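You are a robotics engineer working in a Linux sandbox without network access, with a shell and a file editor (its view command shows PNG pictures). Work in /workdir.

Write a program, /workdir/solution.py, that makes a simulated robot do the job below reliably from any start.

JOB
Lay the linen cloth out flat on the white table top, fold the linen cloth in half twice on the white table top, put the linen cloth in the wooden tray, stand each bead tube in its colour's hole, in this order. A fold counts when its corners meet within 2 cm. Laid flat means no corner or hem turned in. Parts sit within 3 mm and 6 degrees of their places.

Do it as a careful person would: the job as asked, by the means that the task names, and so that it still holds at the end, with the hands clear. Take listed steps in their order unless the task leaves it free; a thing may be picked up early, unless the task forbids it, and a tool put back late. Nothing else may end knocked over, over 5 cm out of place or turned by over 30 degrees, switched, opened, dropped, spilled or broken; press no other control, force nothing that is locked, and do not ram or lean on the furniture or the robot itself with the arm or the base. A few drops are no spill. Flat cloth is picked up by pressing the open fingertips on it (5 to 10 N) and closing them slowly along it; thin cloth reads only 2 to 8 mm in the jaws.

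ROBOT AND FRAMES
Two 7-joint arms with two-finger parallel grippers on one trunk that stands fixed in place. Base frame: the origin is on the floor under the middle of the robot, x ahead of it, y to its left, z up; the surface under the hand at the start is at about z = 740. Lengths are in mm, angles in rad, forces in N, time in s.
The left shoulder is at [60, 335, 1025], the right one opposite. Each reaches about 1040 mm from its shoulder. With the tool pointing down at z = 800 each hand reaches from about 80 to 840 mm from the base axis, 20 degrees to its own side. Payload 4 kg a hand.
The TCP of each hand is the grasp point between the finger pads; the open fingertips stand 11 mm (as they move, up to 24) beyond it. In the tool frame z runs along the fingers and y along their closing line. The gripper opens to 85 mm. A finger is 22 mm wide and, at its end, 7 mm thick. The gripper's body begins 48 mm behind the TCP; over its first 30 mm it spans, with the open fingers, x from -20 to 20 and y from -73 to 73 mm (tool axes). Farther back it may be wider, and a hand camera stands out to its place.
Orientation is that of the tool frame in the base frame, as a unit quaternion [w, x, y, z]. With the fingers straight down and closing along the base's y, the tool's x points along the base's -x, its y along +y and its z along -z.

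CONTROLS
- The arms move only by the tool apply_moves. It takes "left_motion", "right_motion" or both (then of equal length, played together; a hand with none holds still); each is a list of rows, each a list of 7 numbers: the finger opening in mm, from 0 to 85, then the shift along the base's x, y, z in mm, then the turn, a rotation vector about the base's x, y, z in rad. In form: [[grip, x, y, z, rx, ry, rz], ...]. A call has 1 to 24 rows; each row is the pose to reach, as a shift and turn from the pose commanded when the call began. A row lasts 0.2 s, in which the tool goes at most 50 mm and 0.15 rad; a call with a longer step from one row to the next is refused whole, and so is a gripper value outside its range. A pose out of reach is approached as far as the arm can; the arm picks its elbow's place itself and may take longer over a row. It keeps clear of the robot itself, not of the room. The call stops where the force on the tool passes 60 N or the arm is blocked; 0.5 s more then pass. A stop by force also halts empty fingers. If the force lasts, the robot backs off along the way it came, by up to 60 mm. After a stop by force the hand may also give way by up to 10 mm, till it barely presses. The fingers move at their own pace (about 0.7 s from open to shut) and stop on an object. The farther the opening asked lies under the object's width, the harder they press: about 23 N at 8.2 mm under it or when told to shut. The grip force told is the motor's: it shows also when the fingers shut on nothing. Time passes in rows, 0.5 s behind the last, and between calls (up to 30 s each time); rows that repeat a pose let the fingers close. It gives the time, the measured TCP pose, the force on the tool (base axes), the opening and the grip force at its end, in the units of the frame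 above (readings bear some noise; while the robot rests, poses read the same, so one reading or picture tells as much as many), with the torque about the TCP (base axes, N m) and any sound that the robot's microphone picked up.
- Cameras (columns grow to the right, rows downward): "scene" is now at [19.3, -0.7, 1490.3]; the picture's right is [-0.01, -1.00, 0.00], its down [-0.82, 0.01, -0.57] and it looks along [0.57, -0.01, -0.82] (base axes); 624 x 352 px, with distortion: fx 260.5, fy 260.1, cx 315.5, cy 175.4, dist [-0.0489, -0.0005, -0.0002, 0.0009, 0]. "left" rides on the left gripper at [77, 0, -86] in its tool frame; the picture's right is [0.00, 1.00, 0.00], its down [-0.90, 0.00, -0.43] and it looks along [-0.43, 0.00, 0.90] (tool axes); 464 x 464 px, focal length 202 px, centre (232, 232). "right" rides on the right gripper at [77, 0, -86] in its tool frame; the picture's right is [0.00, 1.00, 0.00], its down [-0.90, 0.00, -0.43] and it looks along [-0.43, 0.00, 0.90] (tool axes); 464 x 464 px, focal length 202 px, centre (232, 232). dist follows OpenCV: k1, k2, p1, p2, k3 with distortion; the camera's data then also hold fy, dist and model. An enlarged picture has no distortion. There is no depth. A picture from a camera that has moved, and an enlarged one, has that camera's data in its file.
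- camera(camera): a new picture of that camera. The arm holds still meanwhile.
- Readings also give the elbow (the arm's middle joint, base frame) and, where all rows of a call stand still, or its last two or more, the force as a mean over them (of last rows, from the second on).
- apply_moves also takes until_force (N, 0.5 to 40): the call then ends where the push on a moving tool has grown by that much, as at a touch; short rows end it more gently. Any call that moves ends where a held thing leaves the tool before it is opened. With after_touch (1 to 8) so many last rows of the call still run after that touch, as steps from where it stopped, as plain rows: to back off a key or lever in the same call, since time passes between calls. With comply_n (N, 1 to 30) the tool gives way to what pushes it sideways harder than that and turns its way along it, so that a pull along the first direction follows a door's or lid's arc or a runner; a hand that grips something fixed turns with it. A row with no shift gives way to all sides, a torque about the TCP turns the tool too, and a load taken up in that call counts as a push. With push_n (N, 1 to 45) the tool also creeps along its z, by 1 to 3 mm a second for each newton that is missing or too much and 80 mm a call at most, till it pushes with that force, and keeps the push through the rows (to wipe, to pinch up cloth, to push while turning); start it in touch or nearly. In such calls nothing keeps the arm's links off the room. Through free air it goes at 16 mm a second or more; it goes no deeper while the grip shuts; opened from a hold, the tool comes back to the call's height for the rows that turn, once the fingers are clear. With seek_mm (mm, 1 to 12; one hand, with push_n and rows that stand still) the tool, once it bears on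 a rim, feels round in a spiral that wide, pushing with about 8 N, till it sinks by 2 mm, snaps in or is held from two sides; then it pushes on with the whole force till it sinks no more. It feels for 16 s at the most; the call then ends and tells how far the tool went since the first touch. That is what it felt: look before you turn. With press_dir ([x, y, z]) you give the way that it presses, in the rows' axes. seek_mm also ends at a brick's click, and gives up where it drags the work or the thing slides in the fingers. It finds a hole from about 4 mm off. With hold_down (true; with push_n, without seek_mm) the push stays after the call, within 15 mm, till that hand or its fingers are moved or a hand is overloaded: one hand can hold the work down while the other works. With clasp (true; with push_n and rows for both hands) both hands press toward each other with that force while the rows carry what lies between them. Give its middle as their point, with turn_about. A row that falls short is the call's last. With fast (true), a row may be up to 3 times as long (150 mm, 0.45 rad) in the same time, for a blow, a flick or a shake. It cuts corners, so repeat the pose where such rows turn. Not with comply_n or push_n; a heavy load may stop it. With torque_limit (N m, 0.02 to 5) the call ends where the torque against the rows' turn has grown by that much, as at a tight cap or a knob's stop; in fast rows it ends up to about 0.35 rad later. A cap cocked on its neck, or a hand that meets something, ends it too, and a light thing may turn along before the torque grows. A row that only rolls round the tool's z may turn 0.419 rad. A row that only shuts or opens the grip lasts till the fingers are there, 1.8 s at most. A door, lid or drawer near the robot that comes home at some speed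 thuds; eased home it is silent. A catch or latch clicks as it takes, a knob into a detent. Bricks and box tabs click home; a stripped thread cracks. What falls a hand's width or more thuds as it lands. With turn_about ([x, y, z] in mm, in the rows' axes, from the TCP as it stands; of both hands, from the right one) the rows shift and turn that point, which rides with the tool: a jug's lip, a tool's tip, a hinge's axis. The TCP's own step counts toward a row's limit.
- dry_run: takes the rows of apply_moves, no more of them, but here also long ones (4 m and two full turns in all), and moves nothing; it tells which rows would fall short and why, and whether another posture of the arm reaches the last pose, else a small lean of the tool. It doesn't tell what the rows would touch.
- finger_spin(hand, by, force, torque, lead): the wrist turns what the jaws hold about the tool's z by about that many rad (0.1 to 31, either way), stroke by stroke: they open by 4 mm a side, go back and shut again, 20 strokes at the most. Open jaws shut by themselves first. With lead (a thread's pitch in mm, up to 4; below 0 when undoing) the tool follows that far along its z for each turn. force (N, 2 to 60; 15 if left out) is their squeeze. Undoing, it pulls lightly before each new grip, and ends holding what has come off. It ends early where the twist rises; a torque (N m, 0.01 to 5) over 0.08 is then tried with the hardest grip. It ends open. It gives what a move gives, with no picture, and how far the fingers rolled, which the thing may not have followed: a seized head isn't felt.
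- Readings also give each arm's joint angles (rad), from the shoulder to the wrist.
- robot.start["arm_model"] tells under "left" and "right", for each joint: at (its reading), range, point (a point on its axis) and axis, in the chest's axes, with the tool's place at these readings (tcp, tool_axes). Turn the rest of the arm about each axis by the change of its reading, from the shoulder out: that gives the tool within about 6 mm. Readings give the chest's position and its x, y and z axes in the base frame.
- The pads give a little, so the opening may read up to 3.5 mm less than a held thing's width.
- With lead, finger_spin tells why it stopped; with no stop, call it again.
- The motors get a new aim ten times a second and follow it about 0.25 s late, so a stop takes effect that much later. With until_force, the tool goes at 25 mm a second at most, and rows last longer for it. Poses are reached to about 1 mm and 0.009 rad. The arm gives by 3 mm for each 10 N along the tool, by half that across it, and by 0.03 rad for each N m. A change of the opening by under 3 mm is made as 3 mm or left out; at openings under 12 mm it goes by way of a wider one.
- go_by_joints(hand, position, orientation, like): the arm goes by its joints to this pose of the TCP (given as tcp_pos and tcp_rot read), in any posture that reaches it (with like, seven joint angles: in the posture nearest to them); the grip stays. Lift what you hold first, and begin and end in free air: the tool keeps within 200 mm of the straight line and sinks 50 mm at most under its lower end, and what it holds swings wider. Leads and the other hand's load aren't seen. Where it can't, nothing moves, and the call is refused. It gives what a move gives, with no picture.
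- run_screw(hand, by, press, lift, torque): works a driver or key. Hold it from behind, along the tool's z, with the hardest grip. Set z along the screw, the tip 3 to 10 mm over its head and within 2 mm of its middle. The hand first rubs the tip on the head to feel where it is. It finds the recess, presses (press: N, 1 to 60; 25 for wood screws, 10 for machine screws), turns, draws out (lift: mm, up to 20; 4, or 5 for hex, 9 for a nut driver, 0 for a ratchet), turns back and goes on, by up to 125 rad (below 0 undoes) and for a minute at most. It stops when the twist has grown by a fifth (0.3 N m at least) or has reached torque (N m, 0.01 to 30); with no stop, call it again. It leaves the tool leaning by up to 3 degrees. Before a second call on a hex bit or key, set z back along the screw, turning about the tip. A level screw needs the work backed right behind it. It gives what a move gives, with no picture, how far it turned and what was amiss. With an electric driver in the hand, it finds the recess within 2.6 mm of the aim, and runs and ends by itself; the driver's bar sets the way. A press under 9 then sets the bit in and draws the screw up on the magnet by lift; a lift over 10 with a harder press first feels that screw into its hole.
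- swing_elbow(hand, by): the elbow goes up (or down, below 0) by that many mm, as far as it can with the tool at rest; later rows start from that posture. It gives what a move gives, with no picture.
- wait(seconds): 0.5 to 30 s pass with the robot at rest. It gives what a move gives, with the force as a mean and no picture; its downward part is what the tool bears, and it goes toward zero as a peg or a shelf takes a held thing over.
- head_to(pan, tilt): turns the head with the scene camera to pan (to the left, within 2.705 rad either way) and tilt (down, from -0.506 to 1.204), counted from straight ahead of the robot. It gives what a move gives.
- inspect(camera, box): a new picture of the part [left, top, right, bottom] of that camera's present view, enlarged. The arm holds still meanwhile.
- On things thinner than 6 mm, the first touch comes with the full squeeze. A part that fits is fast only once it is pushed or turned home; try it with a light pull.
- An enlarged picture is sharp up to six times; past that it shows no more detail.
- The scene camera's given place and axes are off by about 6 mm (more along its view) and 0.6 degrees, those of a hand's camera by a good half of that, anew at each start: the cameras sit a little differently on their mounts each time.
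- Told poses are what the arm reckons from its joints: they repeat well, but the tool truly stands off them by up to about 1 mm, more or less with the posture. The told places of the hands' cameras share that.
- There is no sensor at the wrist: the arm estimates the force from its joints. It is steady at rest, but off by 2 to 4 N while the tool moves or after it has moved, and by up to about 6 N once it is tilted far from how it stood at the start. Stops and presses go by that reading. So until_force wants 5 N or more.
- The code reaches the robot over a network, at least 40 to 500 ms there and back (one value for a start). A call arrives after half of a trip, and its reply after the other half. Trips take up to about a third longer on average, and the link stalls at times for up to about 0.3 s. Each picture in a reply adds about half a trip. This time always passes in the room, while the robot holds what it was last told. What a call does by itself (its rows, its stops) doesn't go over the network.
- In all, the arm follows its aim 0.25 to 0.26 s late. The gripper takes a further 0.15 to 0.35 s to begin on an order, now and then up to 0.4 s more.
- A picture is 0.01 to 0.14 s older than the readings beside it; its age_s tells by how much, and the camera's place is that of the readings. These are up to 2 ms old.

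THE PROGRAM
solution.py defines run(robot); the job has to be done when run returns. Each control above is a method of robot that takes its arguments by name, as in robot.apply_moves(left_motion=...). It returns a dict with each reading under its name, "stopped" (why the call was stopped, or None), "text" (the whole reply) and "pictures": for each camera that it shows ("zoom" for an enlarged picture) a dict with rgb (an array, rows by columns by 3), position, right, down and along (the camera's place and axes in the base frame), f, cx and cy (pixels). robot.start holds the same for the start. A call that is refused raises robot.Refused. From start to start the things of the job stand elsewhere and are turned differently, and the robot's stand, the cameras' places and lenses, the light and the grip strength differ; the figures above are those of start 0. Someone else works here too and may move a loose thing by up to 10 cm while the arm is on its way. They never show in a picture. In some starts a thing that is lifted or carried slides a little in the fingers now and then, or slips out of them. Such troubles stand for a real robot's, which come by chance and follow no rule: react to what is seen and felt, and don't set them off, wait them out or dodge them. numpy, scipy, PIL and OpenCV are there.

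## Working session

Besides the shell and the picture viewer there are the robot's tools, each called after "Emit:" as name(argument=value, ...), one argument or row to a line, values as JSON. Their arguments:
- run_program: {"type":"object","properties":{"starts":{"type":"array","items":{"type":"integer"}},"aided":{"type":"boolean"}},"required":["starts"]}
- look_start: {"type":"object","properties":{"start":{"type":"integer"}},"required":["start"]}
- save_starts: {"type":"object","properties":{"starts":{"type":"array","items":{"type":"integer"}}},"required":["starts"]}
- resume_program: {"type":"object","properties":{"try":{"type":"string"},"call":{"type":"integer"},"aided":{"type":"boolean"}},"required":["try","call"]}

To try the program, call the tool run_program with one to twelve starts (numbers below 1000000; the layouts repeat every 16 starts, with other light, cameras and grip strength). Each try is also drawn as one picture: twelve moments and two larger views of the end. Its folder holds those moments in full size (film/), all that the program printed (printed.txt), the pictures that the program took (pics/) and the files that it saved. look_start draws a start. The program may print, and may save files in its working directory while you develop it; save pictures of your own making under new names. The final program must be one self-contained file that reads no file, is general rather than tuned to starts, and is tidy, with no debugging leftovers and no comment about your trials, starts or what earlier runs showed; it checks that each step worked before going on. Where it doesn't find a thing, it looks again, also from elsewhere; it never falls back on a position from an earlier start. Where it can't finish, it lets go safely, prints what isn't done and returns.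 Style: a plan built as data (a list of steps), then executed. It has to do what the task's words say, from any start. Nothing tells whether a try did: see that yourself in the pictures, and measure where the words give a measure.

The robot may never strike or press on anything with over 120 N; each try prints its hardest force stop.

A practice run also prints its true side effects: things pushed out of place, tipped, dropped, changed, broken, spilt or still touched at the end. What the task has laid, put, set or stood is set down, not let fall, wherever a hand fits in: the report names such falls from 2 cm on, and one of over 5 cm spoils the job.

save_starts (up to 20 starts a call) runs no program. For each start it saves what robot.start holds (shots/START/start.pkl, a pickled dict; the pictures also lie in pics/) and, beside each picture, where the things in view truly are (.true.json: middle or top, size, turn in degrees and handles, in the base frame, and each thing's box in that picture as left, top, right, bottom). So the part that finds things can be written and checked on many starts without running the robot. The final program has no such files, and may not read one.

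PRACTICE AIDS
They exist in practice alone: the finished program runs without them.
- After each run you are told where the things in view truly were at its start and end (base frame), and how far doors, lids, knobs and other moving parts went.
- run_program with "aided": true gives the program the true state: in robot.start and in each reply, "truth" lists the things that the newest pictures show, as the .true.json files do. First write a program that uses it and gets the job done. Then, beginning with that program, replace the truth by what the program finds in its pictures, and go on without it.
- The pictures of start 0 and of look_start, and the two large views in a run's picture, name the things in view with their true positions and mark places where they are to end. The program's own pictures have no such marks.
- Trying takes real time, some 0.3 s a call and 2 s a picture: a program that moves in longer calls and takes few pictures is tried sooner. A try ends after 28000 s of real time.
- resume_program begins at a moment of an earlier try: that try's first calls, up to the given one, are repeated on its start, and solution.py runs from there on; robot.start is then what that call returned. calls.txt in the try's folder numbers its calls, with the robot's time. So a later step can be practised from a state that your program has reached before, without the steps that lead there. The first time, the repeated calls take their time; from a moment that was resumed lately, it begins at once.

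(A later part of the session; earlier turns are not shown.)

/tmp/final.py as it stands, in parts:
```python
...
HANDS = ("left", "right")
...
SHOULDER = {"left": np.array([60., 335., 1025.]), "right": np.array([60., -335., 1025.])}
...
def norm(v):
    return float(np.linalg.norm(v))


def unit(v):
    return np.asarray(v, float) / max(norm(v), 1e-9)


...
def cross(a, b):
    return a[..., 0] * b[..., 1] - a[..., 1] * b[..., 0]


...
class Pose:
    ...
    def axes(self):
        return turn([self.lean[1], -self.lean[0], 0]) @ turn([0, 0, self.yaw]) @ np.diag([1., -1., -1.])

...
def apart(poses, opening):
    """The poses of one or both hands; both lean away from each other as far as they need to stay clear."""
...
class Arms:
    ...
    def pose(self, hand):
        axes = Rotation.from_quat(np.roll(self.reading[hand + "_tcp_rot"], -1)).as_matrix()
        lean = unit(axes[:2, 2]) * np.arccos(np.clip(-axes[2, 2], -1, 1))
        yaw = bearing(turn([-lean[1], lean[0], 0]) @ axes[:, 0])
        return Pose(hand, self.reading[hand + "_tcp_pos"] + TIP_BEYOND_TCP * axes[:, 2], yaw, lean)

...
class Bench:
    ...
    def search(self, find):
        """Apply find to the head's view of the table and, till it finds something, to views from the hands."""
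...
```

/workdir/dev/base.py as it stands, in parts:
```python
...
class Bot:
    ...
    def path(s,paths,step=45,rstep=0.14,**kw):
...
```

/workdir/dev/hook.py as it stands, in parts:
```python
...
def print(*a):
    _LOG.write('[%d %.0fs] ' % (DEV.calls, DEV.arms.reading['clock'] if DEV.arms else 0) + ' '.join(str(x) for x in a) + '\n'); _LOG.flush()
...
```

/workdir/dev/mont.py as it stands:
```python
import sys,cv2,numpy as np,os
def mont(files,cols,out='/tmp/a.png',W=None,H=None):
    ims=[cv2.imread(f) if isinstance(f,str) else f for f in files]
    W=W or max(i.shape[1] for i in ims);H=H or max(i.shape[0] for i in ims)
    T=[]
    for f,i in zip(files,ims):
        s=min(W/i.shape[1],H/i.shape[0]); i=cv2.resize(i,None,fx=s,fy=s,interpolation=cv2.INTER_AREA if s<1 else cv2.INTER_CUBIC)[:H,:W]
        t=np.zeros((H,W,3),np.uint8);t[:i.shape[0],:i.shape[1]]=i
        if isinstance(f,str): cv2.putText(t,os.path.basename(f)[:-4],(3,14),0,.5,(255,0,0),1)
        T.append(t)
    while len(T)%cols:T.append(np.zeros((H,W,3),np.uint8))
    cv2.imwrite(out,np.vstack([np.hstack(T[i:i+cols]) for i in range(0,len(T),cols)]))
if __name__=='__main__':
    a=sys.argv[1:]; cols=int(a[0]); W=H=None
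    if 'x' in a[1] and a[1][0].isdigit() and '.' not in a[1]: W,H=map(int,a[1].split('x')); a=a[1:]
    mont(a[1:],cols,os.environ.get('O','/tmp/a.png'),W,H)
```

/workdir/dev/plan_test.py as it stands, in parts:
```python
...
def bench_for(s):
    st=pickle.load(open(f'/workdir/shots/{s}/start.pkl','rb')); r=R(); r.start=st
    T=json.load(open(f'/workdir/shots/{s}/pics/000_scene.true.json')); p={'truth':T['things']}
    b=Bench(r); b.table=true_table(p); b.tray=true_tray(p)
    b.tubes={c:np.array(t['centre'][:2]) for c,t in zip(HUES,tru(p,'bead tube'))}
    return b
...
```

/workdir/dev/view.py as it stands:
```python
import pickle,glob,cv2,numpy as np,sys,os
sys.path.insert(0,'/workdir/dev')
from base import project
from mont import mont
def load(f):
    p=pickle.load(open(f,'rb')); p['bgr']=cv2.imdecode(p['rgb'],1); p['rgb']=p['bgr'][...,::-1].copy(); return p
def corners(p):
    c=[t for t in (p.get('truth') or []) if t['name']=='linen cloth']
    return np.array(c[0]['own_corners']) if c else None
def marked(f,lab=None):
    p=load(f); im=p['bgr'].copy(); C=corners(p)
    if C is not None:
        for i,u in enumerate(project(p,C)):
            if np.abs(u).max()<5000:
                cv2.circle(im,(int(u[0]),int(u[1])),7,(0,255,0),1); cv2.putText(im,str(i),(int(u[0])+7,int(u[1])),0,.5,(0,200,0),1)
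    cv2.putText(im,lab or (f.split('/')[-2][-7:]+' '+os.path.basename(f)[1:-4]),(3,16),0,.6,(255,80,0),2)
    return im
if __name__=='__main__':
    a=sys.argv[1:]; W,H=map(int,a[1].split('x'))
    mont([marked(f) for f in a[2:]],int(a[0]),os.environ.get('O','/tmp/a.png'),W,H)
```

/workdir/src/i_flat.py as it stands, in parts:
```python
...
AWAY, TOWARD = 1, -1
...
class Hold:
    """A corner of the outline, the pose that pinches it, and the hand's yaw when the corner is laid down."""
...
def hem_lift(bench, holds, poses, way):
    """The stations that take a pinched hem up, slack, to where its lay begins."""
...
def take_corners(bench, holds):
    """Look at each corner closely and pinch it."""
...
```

```bash
cd /workdir && time python3 /tmp/t22.py 042 043 044 062 068 && cat > /tmp/t23.py <<'E'
import pickle,re,numpy as np,collections
D=pickle.load(open('/tmp/seq.pkl','rb'))
T=collections.defaultdict(list)
for run,s,seq in D:
    prev=None; acts=[]
    for e in seq:
        if e['kind']=='A': acts.append(e['x']); continue
        if prev is not None and acts and not any(a.startswith(('TROUBLE','Could','tent')) for a in acts) and prev['share']>.6:
            a=[a for a in acts if not a.startswith('STEP')]
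            if a:
                a=a[0]; kind='stroke' if a.startswith('stroke') else a.split()[1]
                held=[int(x) for x in re.findall(r'c(\d)@',a)]
                if kind in('away','toward','stroke') and e['share']>.6:
                  for k in range(4):
                    was='ok' if prev['d'][k]<11 else 'small' if prev['d'][k]<50 else 'big'
                    if was!='ok': was+='U' if prev['C'][k,2]<2 else 'T'
                    T[(kind,'held' if k in held else 'free',was)].append((e['d'][k]>=11, e['C'][k,2]<2))
        prev=e; acts=[]
for k in sorted(T):
    A=np.array(T[k]); print(k,len(A),'bad after %.2f'%A[:,0].mean(),'of them under %d'%(A[:,0]&A[:,1]).sum())
E
python3 /tmp/t23.py
```

```text
('away', 'free', 'bigT') 5 bad after 0.00 of them under 0
('away', 'free', 'bigU') 10 bad after 0.30 of them under 3
('away', 'free', 'ok') 129 bad after 0.15 of them under 14
('away', 'free', 'smallT') 22 bad after 0.32 of them under 2
('away', 'free', 'smallU') 24 bad after 0.33 of them under 5
('away', 'held', 'bigT') 1 bad after 1.00 of them under 0
('away', 'held', 'bigU') 4 bad after 1.00 of them under 4
('away', 'held', 'ok') 156 bad after 0.04 of them under 2
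('away', 'held', 'smallT') 9 bad after 0.56 of them under 0
('away', 'held', 'smallU') 20 bad after 0.80 of them under 12
('stroke', 'free', 'ok') 331 bad after 0.00 of them under 0
('stroke', 'free', 'smallT') 16 bad after 0.81 of them under 2
('stroke', 'free', 'smallU') 5 bad after 0.80 of them under 4
('toward', 'free', 'bigT') 6 bad after 0.33 of them under 0
('toward', 'free', 'bigU') 9 bad after 0.89 of them under 4
('toward', 'free', 'ok') 99 bad after 0.09 of them under 6
('toward', 'free', 'smallT') 32 bad after 0.50 of them under 2
('toward', 'free', 'smallU') 26 bad after 0.81 of them under 20
('toward', 'held', 'bigT') 1 bad after 1.00 of them under 1
('toward', 'held', 'bigU') 1 bad after 1.00 of them under 1
('toward', 'held', 'ok') 154 bad after 0.06 of them under 6
('toward', 'held', 'smallT') 6 bad after 0.67 of them under 0
('toward', 'held', 'smallU') 10 bad after 0.70 of them under 5
real	1m13.821s
user	0m58.021s
sys	0m7.874s
```

```bash
cd /workdir && ls runs/068_start48 | grep -v '^d' ; sed -n '50,60p' runs/068_start48/calls.txt | cut -c1-400; grep -B3 -A2 -E '^\[(56|57) ' runs/068_start48/log.txt | cut -c1-200;  grep -B4 -A3 -E '^\[(68) ' runs/068_start49/log.txt | cut -c1-200; grep -B4 -A3 -E '^\[(71) ' runs/068_start60/log.txt | cut -c1-200; grep -B4 -A3 -E '^\[(93|185|444) ' runs/068_start50/log.txt | cut -c1-200;  grep -B4 -A1 -E '^\[(381) ' runs/068_start60/log.txt | cut -c1-200; grep -B4 -A1 -E '^\[(228) ' runs/068_start63/log.txt | cut -c1-200; python3 -c "
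import pickle,numpy as np
np.set_printoptions(precision=2,suppress=True)
s=pickle.load(open('shots/0/start.pkl','rb'))
for h in ('left','right'):
  for k,v in s['arm_model'][h].items(): print(h,k,np.array(v).tolist())
"
```

```text
calls.txt
film
film.png
log.txt
pics
printed.txt
solution.py
50 122.7 s apply_moves
51 122.9 s inspect
52 123.2 s inspect
53 125.0 s apply_moves
54 128.3 s apply_moves
55 129.9 s apply_moves
56 131.8 s apply_moves
57 134.5 s apply_moves
58 137.2 s apply_moves
59 138.2 s apply_moves
60 143.3 s apply_moves
[49 114s]   choice 0.47 0.79 best [0.21, 0.69, 0.79]
[49 114s]   ACT toward l c3@2 a86 l0.94 lean0.5 r c0@2 a88 l0.97 lean0.8 L260
[55 130s] pinched [('left', 1.7), ('right', 1.7)]
[56 132s] SHORT ['right hand out of reach, approached as far as the arm can: row 2 (row 2: the arm would meet the other arm; short by 14.0 mm and 0.0 rad)']
[56 132s] TROUBLE the left hand fell short of its aim
[64 155s] STATE area 0.24 open 0.24  [[159, 186, 20], [161, 208, 19], [254, 247, 13], [152, 392, 1]]
[65 155s]   choice 0.48 0.52 best [0.18, 0.22, 0.52]
[60 125s] STATE area 0.61 open 0.63  [[113, 360, 4], [-16, 249, 1], [201, 85, 1], [287, 317, 1]]
[61 125s]   choice 0.57 0.59 best [0.54, 0.59, 0.75]
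[61 125s]   ACT away l c3@1 a88 l0.96 lean0.0 r c2@2 a87 l0.88 lean0.0 L244
[67 140s] pinched [('left', 2.5), ('right', 2.5)]
[68 143s] SHORT ['right hand out of reach, approached as far as the arm can: row 5 (row 5: the arm would meet the other arm; short by 20.0 mm and 0.0 rad)']
[69 145s] SHORT ['left hand out of reach, approached as far as the arm can: row 3 (row 3: the arm would meet the other arm; short by 12.0 mm and 0.052 rad)']
[69 145s] TROUBLE the left hand fell short of its aim
[73 152s] SHORT ['left hand out of reach, approached as far as the arm can: row 8 (row 8: the arm would meet the other arm; short by 18.0 mm and 0.035 rad)']
[63 146s] STATE area 0.52 open 0.54  [[82, 94, 1], [223, 154, 1], [297, 335, 1], [66, 318, 2]]
[64 146s]   choice 0.51 0.55 best [0.35, 0.55, 0.77]
[64 146s]   ACT away l c0@2 a93 l0.94 lean0.0 r c3@19 a89 l0.95 lean0.3 L229
[70 160s] pinched [('left', 2.3), ('right', 2.0)]
[71 162s] SHORT ['right hand out of reach, approached as far as the arm can: row 5 (row 5: joint 4 at its end (1 is at the shoulder); short by 10.0 mm and 0.017 rad)']
[72 164s] TROUBLE the left hand fell short of its aim
[80 184s] STATE area 0.24 open 0.24  [[145, 192, 15], [172, 128, 1], [219, 224, 0], [161, 339, 19]]
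[81 184s]   choice 0.19 0.16 best [0.16, 0.16, 0.23]
[76 171s] span 208 [1.2, 2.4]
[84 194s] STATE area 0.91 open 0.91 it is not spread out [[283, 328, 12], [21, 328, 15], [30, 65, 9], [295, 79, 1]]
[85 194s]   stroke [('right', array([265.1, 308.2]), 19), ('left', array([46.7, 83. ]), 12)]
[89 204s]   stroke [('left', array([ 30.3, 308.1]), 9), ('right', array([273.2,  96.6]), 16)]
[93 213s] SHORT ['left hand out of reach, approached as far as the arm can: row 5 (row 5: the arm would meet the other arm; short by 32.0 mm and 0.017 rad)', 'right hand out of reach, approached as fa
[93 213s] Could not lay the cloth flat: the left hand fell short of its aim.
[95 222s] STEP lay the cloth flat
[98 226s] STATE area 0.99 open 1.0 FLAT [[291, 338, 4], [16, 332, 8], [24, 58, 4], [296, 60, 1]]
[98 226s] STEP fold the cloth in half
--
[169 402s] span 207 [2.1, 2.1]
[177 425s] STATE area 0.89 open 0.89 it is not spread out [[288, 324, 3], [20, 312, 12], [33, 60, 5], [301, 77, 4]]
[178 425s]   stroke [('right', array([268.3, 301.5]), 19), ('left', array([48.3, 78.9]), 16)]
[182 435s]   stroke [('right', array([282.3,  95.2]), 19), ('left', array([ 35.8, 295.8]), 12)]
[185 443s] STOPPED stopped in row 1 (left hand): the arm was blocked (arm near the other arm); the commanded pose is now the measured one
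[185 443s] Could not lay the cloth flat: a move was stopped: stopped in row 1 (left hand): the arm was blocked (arm near the other arm); the commanded pose is now the measured one.
[188 456s] STEP lay the cloth flat
[191 460s] STATE area 0.96 open 0.96 FLAT [[290, 327, 6], [17, 323, 9], [27, 50, 4], [297, 53, 3]]
[191 460s] STEP fold the cloth in half
--
[431 1061s] span 201 [2.4, 6.9]
[439 1085s] STATE area 0.83 open 0.82 it is not spread out [[24, 301, 11], [252, 296, 1], [291, 46, 8], [41, 90, 1]]
[440 1085s]   choice 0.34 0.73 best [0.36, 0.5, 0.73]
[440 1085s]   ACT away l c1@19 a99 l0.49 lean0.1 r c2@1 a90 l0.98 lean0.4 L268
[444 1094s] SHORT ['left hand out of reach, approached as far as the arm can: row 2 (row 2: the arm would meet the other arm; short by 21.0 mm and 0.0 rad)']
[444 1094s] TROUBLE the left hand fell short of its aim
[445 1097s] SHORT ['left hand out of reach, approached as far as the arm can: row 10 (row 10: the arm would meet the other arm; short by 15.0 mm and 0.035 rad)']
[451 1112s] STATE area 0.83 open 0.82 it is not spread out [[24, 301, 11], [252, 296, 1], [291, 46, 8], [41, 90, 1]]
[452 1112s]   choice -0.29 0.60 best [0.24, 0.39, 0.6]
[366 891s] span 192 [2.3, 2.3]
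[374 914s] STATE area 0.84 open 0.86 it is not spread out [[46, 323, 9], [289, 343, 1], [316, 88, 11], [59, 77, 1]]
[375 914s]   choice 0.28 0.67 best [0.28, 0.47, 0.67]
[375 914s]   ACT away l c1@2 a78 l0.62 lean0.0 r c2@2 a90 l0.86 lean0.0 L257
[381 928s] STOPPED stopped in row 1 (left hand): the arm was blocked (forearm on the other arm); the commanded pose is now the measured one
[381 928s] TROUBLE a move was stopped: stopped in row 1 (left hand): the arm was blocked (forearm on the other arm); the commanded pose is now the measured one
[383 932s] STOPPED stopped in row 1 (left hand): the arm was blocked (arm near the other arm); the commanded pose is now the measured one
[218 535s]   slide 1.56 [156.2 112.5] [165.  108.4]
[226 559s] STATE area 0.47 open 0.48  [[238, 245, 5], [231, 241, 1], [219, -12, -27], [229, -16, -20]]
[226 559s]   frame [259.7 136.  281.8 138.7] fill 0.97 split 0 {'10': 9, '32': 13}
[226 559s]   end [[95.0, -30.0], [232.0, -31.0], [237.0, 248.0], [101.0, 252.0]] [[238, 245, 5], [231, 241, 1], [219, -12, -27], [229, -16, -20]]
[228 568s] SHORT ['right hand out of reach, approached as far as the arm can: row 6 (row 6: joint 3, 7 at its end (1 is at the shoulder); short by 9.0 mm and 0.017 rad)']
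[228 568s] Could not fold the cloth in half again: the left hand fell short of its aim.
[231 578s] STEP fold the cloth in half again
left at [-0.0082, 0.355, -0.68452, 1.46084, 0.2241, 1.40516, 2.45812]
left range [[-3.05433, 3.05433], [-2.19911, 2.19911], [-3.05433, 3.05433], [0.03491, 2.53073], [-3.05433, 3.05433], [-2.04204, 2.04204], [-3.05433, 3.05433]]
left point [[60.0, 330.0, -128.4], [60.0, 335.4, 0.0], [133.0, 342.3, 197.3], [202.4, 338.0, 395.9], [358.2, 203.3, 363.0], [439.1, 137.2, 345.5], [439.0, 137.0, 178.1]]
left axis [[0.0, 0.0, -1.0], [-0.0081, 1.0, 0.0], [0.3476, 0.0028, 0.9377], [0.5865, 0.7796, -0.2198], [0.7653, -0.6222, -0.1648], [0.6308, 0.7759, -0.0005], [-0.0003, -0.0005, -1.0]]
left slides [False, False, False, False, False, False, False]
left tcp [438.9, 137.0, 36.0]
left tool_axes [[-1.0, -0.0009, 0.0003], [-0.0009, 1.0, -0.0005], [-0.0003, -0.0005, -1.0]]
right at [-0.55467, 0.57212, -1.2034, 1.54165, 0.53966, 1.39923, 2.45219]
right range [[-3.05433, 3.05433], [-2.19911, 2.19911], [-3.05433, 3.05433], [0.03491, 2.53073], [-3.05433, 3.05433], [-2.04204, 2.04204], [-3.05433, 3.05433]]
right point [[60.0, -330.0, -128.4], [57.2, -334.6, 0.0], [150.6, -400.0, 176.9], [244.4, -455.4, 357.0], [400.0, -320.4, 324.8], [480.6, -254.0, 306.8], [480.7, -253.9, 139.4]]
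right axis [[0.0, 0.0, 1.0], [0.5266, 0.8501, 0.0], [-0.4602, 0.2851, -0.8408], [-0.4779, 0.7185, 0.5053], [-0.7613, -0.6257, 0.1698], [-0.6351, 0.7724, -0.0013], [-0.0016, 0.0003, 1.0]]
right slides [False, False, False, False, False, False, False]
right tcp [481.0, -253.9, -2.7]
right tool_axes [[-1.0, 0.0013, -0.0016], [0.0013, 1.0, -0.0003], [0.0016, -0.0003, -1.0]]
```

```bash
cd /workdir && cat > /tmp/t24.py <<'E'
import pickle,glob,numpy as np,sys
for a in sys.argv[1:]:
    s,lo,hi=map(int,a.split(':'))
    for f in sorted(glob.glob(f'/workdir/runs/068_start{s}/d*.pkl')):
        n=int(f.split('/')[-1][1:4])
        if not lo<=n<=hi or 'look_at' in f: continue
        r=pickle.load(open(f,'rb'))['read']
        print(s,f.split('/')[-1][1:-4].ljust(17),*[' %s %s e%s t%s'%(h[0],np.round(r[h+'_joint angles'],1).tolist(),np.round(r[h+'_elbow']).astype(int).tolist(),np.round(r[h+'_tcp_pos']).astype(int).tolist()) for h in('left','right')])
E
python3 /tmp/t24.py 48:24:52 49:58:64 60:60:67 60:372:378 52:183:225 63:200:234 54:120:141 | sed 's/, /,/g'
```

```text
48 024_measure_table  l [-0.0,0.6,-0.3,1.1,0.2,1.3,-0.1] e[287,337,1379] t[624,251,1035]  r [-0.4,-0.0,0.1,2.0,-0.0,1.1,0.6] e[40,-326,1445] t[327,-470,1024]
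48 026_look_over      l [-0.6,-0.0,-0.0,2.0,-0.1,1.1,0.6] e[41,324,1445] t[327,470,1024]  r [-0.4,-0.0,0.1,2.0,-0.0,1.1,0.6] e[40,-327,1445] t[327,-470,1024]
48 033_take_corners   l [0.1,1.0,-0.4,1.0,0.3,0.7,0.2] e[422,314,1239] t[806,125,847]  r [0.6,1.2,-0.5,0.6,0.8,1.3,1.8] e[371,-104,1195] t[665,107,861]
48 034_take_corners   l [0.1,1.0,-0.4,1.0,0.3,0.7,0.2] e[422,314,1239] t[806,125,847]  r [0.6,1.2,-0.5,0.6,0.8,1.3,1.8] e[371,-104,1195] t[665,107,861]
48 046_look_over      l [-0.7,-0.0,-0.2,2.0,-0.1,1.1,0.6] e[43,323,1445] t[327,470,1024]  r [-0.6,-0.0,-0.1,2.0,-0.1,1.1,0.6] e[42,-325,1445] t[328,-470,1024]
48 051_take_corners   l [0.2,1.0,-0.2,0.9,0.4,0.8,-0.6] e[415,264,1241] t[828,173,844]  r [0.4,1.2,-0.5,1.1,0.0,0.2,0.6] e[424,-200,1192] t[684,218,817]
48 052_take_corners   l [0.2,1.0,-0.2,0.9,0.4,0.8,-0.6] e[415,264,1241] t[828,173,844]  r [0.4,1.2,-0.5,1.1,0.0,0.2,0.6] e[424,-200,1192] t[684,218,817]
49 058_look_over      l [-0.1,-0.1,0.4,2.0,-0.0,1.1,0.5] e[39,333,1445] t[328,470,1023]  r [-0.0,-0.1,0.5,2.0,-0.0,1.1,0.5] e[37,-335,1445] t[328,-470,1023]
49 063_take_corners   l [-0.0,1.1,-1.1,1.0,1.0,1.5,0.1] e[440,353,1204] t[646,118,864]  r [0.9,1.0,-0.1,0.9,0.1,1.3,-0.6] e[290,-72,1265] t[462,175,864]
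49 064_take_corners   l [-0.0,1.1,-1.1,1.0,1.0,1.5,0.1] e[440,353,1204] t[646,118,864]  r [0.9,1.0,-0.1,0.9,0.1,1.3,-0.6] e[290,-72,1265] t[462,175,864]
60 061_look_over      l [-1.0,-0.0,-0.4,2.0,-0.1,1.1,0.6] e[46,319,1445] t[328,470,1024]  r [-0.8,-0.0,-0.2,2.0,-0.1,1.1,0.6] e[43,-321,1445] t[327,-470,1024]
60 066_take_corners   l [-0.2,0.7,-0.8,1.8,0.6,0.9,-0.2] e[313,376,1358] t[472,177,864]  r [0.4,1.1,-0.6,0.9,0.4,1.0,0.3] e[401,-182,1222] t[636,147,853]
60 067_take_corners   l [-0.2,0.7,-0.8,1.8,0.6,0.9,-0.2] e[313,376,1358] t[472,177,864]  r [0.4,1.1,-0.6,0.9,0.4,1.0,0.3] e[401,-182,1222] t[636,147,853]
60 372_look_over      l [-2.1,0.2,-1.7,2.0,0.2,1.1,0.3] e[11,391,1438] t[328,470,1024]  r [-1.1,-0.0,-0.6,2.0,-0.1,1.1,0.6] e[46,-315,1445] t[327,-470,1024]
60 377_take_corners   l [-2.5,-1.1,-2.6,0.7,-0.4,1.4,0.3] e[356,103,1220] t[660,5,863]  r [0.1,0.8,-0.9,1.6,0.7,1.1,-0.3] e[355,-294,1322] t[454,-37,864]
60 378_take_corners   l [-2.5,-1.1,-2.6,0.7,-0.4,1.4,0.3] e[356,103,1220] t[660,5,863]  r [0.1,0.8,-0.9,1.6,0.7,1.1,-0.3] e[355,-294,1322] t[454,-37,864]
52 183_look_over      l [0.2,-0.1,0.7,2.0,0.0,1.1,0.5] e[30,344,1444] t[327,469,1023]  r [1.2,-0.6,1.2,2.0,0.5,1.3,-0.2] e[-6,-535,1387] t[327,-470,1023]
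52 191_skirts         l [0.1,0.7,0.2,1.7,-0.2,0.8,1.7] e[328,305,1348] t[550,327,817]  r [0.8,1.0,0.2,0.9,-0.2,1.2,1.0] e[322,-82,1241] t[559,89,816]
52 192_skirts         l [0.1,0.7,0.2,1.7,-0.2,0.8,1.7] e[328,305,1348] t[550,327,817]  r [0.8,1.0,0.2,0.9,-0.2,1.2,1.0] e[322,-82,1241] t[559,89,816]
52 198_look_over      l [-0.0,-0.1,0.5,2.0,-0.0,1.1,0.5] e[35,336,1445] t[328,470,1024]  r [0.3,-0.1,0.8,2.0,0.0,1.1,0.5] e[28,-349,1444] t[328,-470,1024]
52 206_look_over      l [1.0,-0.3,1.2,2.0,0.3,1.2,0.1] e[1,436,1428] t[328,470,1023]  r [-0.1,-0.1,0.4,2.0,-0.0,1.1,0.5] e[37,-332,1445] t[326,-470,1024]
52 215_snap           l [2.2,-0.9,2.7,2.5,1.7,-0.3,-1.1] e[284,582,1276] t[332,258,755]  r [0.5,1.0,-0.6,2.2,-0.1,-0.5,2.6] e[374,-180,1261] t[332,142,756]
52 224_look_over      l [1.9,0.1,2.5,2.0,3.0,-1.1,-2.4] e[65,291,1444] t[328,469,1024]  r [-0.9,-0.0,-0.3,2.0,-0.1,1.1,0.6] e[45,-321,1445] t[328,-470,1024]
63 201_look_over      l [-1.9,-0.1,-1.2,2.0,-0.2,1.1,0.7] e[64,289,1444] t[327,471,1024]  r [-2.3,-0.4,-1.3,2.0,-0.5,1.3,1.2] e[167,-194,1408] t[327,-470,1025]
63 209_skirts         l [-0.6,1.1,-1.1,1.4,1.0,1.3,1.0] e[368,543,1217] t[620,379,817]  r [-2.3,-1.3,-2.1,0.6,-1.1,1.5,1.2] e[326,-23,1134] t[620,145,815]
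63 210_skirts         l [-0.6,1.1,-1.1,1.4,1.0,1.3,1.0] e[368,543,1217] t[620,379,817]  r [-2.3,-1.3,-2.1,0.6,-1.1,1.5,1.2] e[326,-23,1134] t[620,145,815]
63 216_look_over      l [-2.1,0.2,-1.7,2.0,0.2,1.1,0.3] e[12,388,1439] t[327,470,1024]  r [-2.3,-0.4,-1.3,2.0,-0.5,1.3,1.2] e[170,-192,1407] t[327,-469,1023]
63 224_look_over      l [-1.0,-0.0,-0.5,2.0,-0.1,1.1,0.6] e[46,319,1445] t[328,470,1023]  r [-2.4,-0.6,-1.2,2.0,-0.7,1.4,1.4] e[237,-163,1368] t[327,-470,1024]
63 232_look_over      l [-1.3,-0.0,-0.8,2.0,-0.1,1.1,0.6] e[49,315,1445] t[328,470,1024]  r [-2.6,0.0,-2.0,2.0,-0.0,1.1,0.6] e[40,-326,1445] t[327,-470,1024]
54 120_look_over      l [-1.3,-0.0,-0.7,2.0,-0.1,1.1,0.6] e[47,313,1445] t[327,470,1024]  r [0.1,-0.1,0.6,2.0,-0.0,1.1,0.5] e[32,-340,1445] t[327,-470,1024]
54 128_look_over      l [-0.7,-0.0,-0.1,2.0,-0.1,1.1,0.6] e[43,323,1445] t[327,470,1024]  r [-0.2,-0.1,0.4,2.0,-0.0,1.1,0.5] e[39,-333,1445] t[327,-470,1024]
54 137_snap           l [-0.9,1.0,-0.6,2.3,-1.0,0.2,1.5] e[272,611,1256] t[385,263,755]  r [0.4,1.0,-0.6,2.1,-0.0,-0.4,2.6] e[385,-203,1260] t[383,144,756]
54 140_snap           l [-0.2,1.0,0.2,1.6,-1.2,1.0,-2.1] e[400,393,1264] t[624,269,773]  r [0.5,1.1,-0.0,1.2,-1.1,0.6,0.5] e[395,-166,1219] t[632,147,772]
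```

```bash
cd /workdir && cat > /tmp/t25.py <<'E'
import sys; sys.path.insert(0,'/tmp')
from t20 import *
def seg(a,b,n=8): return a+np.linspace(0,1,n)[:,None]*(b-a)
def limb(P):
    w=P.tip-333.5*P.axes[:,2]; s=SHOULDER[P.hand]; r=min(norm(w-s),730); u=unit(w-s); a=(420**2+r*r-314**2)/(2*r)
    up=unit(np.array([0,0,1.])-u[2]*u); e=s+a*u+np.sqrt(max(420**2-a*a,0))*up
    return np.vstack([seg(e,w),seg(w,P.tip-80*P.axes[:,2])])
def gap(L,R): return np.linalg.norm(limb(L)[:,None]-limb(R),axis=-1).min()
rows=[]
for d in sorted(glob.glob('/workdir/runs/06[28]_start*')):
    s=int(d.split('start')[-1]); b=bench_for(s%16); log=open(d+'/log.txt').read().split('\n')
    fs={int(f.split('/')[-1][1:4]):f for f in glob.glob(d+'/d*take_corners.pkl')}
    for n,f in fs.items():
        if n+1 not in fs: continue
        b.arms.reading=pickle.load(open(f,'rb'))['read']
        Ps=[b.arms.pose(h) for h in HANDS]; Ps=[replace(P,tip=P.tip+P.axes@[12,0,100]) for P in Ps]
        bad=[l[:140] for l in log if (m:=re.match(r'\[(\d+) ',l)) and n<=int(m[1])<=n+9 and re.search('other arm|fell short',l)]
        up=hem_lift(b,[Hold(None,P,0) for P in Ps],Ps,AWAY)[0]
        g=[gap(*Ps),gap(*up),gap(*apart(up,0))]
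        L,R_=Ps; x=min(cross(unit(L.tip[:2]-SHOULDER['left'][:2]),L.tip[:2]-R_.tip[:2]),999) if L.tip[0]>R_.tip[0] else cross(unit(R_.tip[:2]-SHOULDER['right'][:2]),L.tip[:2]-R_.tip[:2])
        rows.append((min(g[0],g[2]),s,n,np.round(g).tolist(),round(x),round(max(P.reach for P in apart(up,0))),bad[:1]))
rows.sort(key=lambda r:r[0]); print(len(rows))
for i,r in enumerate(rows):
    if i<40 or r[-1]: print(i,*r[1:])
E
python3 /tmp/t25.py | sed 's/out of reach, approached as far as the arm can//'; python3 -c "
import sys; sys.path.insert(0,'dev')
from mont import mont; import cv2
mont([cv2.imread(f'shots/{s}/pics/000_scene.png') for s in (0,2,1,11,12,15)],3,'/tmp/a.png',624,352)"
```

```text
230
0 49 63 [96.0, 12.0, 12.0] -3 705 ["[68 143s] SHORT ['right hand : row 5 (row 5: the arm would meet the other arm; short by 20.0 m"]
1 36 166 [104.0, 18.0, 18.0] 8 693 []
2 33 63 [110.0, 23.0, 23.0] 10 692 []
3 50 454 [113.0, 35.0, 35.0] -86 706 ["[456 1124s] SHORT ['left hand : row 2 (row 2: the arm would meet the other arm; short by 14.0 "]
4 50 442 [104.0, 35.0, 35.0] -85 707 ["[444 1094s] SHORT ['left hand : row 2 (row 2: the arm would meet the other arm; short by 21.0 "]
5 50 466 [106.0, 36.0, 36.0] -85 707 ["[468 1152s] SHORT ['left hand : row 2 (row 2: the arm would meet the other arm; short by 20.0 "]
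6 61 240 [140.0, 39.0, 39.0] -82 709 []
7 60 84 [80.0, 41.0, 41.0] 38 707 []
8 37 282 [70.0, 43.0, 43.0] -102 706 ["[284 707s] SHORT ['right hand : row 2 (row 2: the arm would meet the other arm; short by 11.0 "]
9 53 86 [63.0, 43.0, 43.0] -57 706 []
10 53 136 [44.0, 62.0, 62.0] -65 709 []
11 47 276 [163.0, 44.0, 44.0] -66 704 []
12 61 419 [153.0, 45.0, 45.0] -78 704 []
13 48 161 [47.0, 74.0, 68.0] -29 714 []
14 45 98 [127.0, 47.0, 47.0] -97 709 []
15 61 289 [111.0, 50.0, 50.0] -65 708 []
16 50 70 [91.0, 56.0, 56.0] -84 705 []
17 53 103 [60.0, 56.0, 56.0] -109 707 []
18 38 31 [154.0, 59.0, 59.0] 11 708 []
19 59 63 [59.0, 69.0, 69.0] 63 706 []
20 34 114 [143.0, 60.0, 60.0] -107 710 []
21 40 85 [130.0, 61.0, 61.0] 59 695 []
22 34 269 [149.0, 61.0, 61.0] -96 708 []
23 61 306 [133.0, 61.0, 61.0] -107 708 []
24 63 161 [129.0, 62.0, 62.0] 59 685 []
25 34 286 [102.0, 64.0, 64.0] -70 708 []
26 62 61 [89.0, 65.0, 65.0] 64 707 []
27 50 53 [105.0, 65.0, 65.0] -93 709 []
28 62 79 [110.0, 69.0, 69.0] 76 710 []
29 49 164 [131.0, 71.0, 71.0] 56 640 []
30 37 246 [73.0, 79.0, 84.0] 100 717 []
31 49 81 [91.0, 74.0, 74.0] 32 707 []
32 34 97 [114.0, 74.0, 74.0] -3 705 []
33 40 50 [117.0, 76.0, 76.0] -12 709 []
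34 54 79 [126.0, 76.0, 76.0] 82 688 []
35 48 33 [77.0, 90.0, 90.0] 44 708 []
36 61 172 [110.0, 78.0, 78.0] -103 710 []
37 32 33 [81.0, 90.0, 90.0] 42 706 []
38 34 31 [162.0, 81.0, 81.0] 4 710 []
39 60 238 [112.0, 83.0, 83.0] 90 705 []
45 37 36 [106.0, 92.0, 92.0] 142 706 ['[40 79s] STOPPED stopped in row 1 (left hand): the arm was blocked (hand on the other arm); the commanded pose is now the measured one']
61 60 377 [134.0, 113.0, 113.0] 123 705 ['[381 928s] STOPPED stopped in row 1 (left hand): the arm was blocked (forearm on the other arm); the commanded pose is now the measured one']
69 53 236 [120.0, 125.0, 125.0] 86 708 ['[242 666s] TROUBLE the left hand fell short of its aim']
71 48 51 [141.0, 121.0, 121.0] -94 710 ["[56 132s] SHORT ['right hand : row 2 (row 2: the arm would meet the other arm; short by 14.0 m"]
88 60 66 [139.0, 131.0, 151.0] 99 724 ['[72 164s] TROUBLE the left hand fell short of its aim']
196 53 301 [195.0, 199.0, 199.0] 151 708 ["[309 858s] SHORT ['left hand : row 15 (row 15: the arm would meet the other arm; short by 3.0 "]
```

View /tmp/a.png

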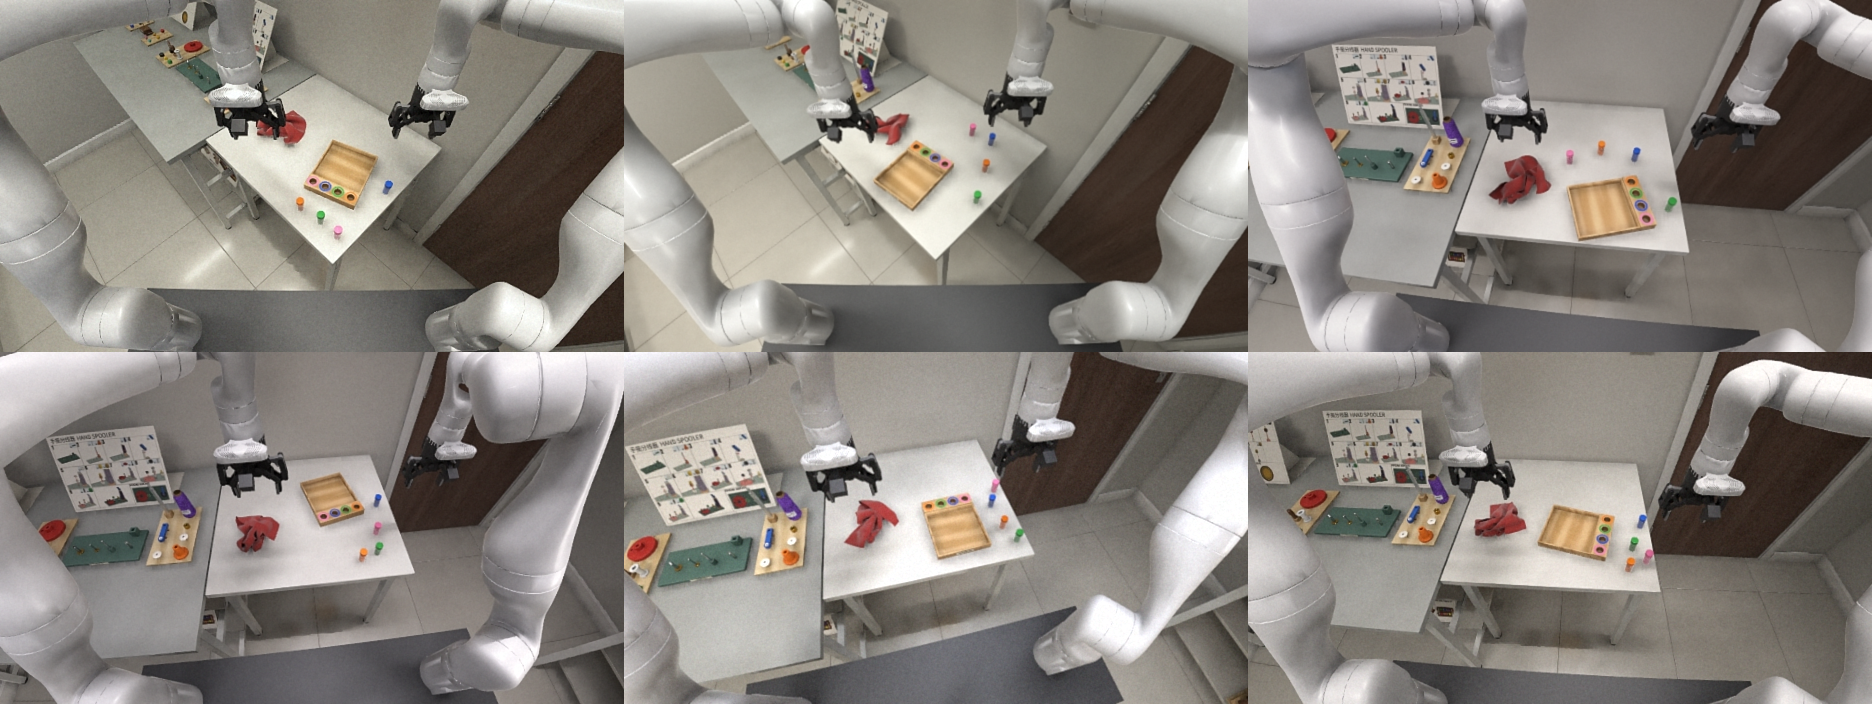

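```bash
cd /workdir && python3 dev/view.py 6 320x320 runs/068_start54/d18[3-9]*.pkl runs/068_start54/d197*.pkl runs/068_start59/d209*.pkl runs/068_start59/d21[0-5]*.pkl runs/068_start59/d305*.pkl runs/068_start62/d179*.pkl runs/068_start62/d18[0-3]*.pkl runs/068_start62/d201*.pkl
```

```text
(no output)
```

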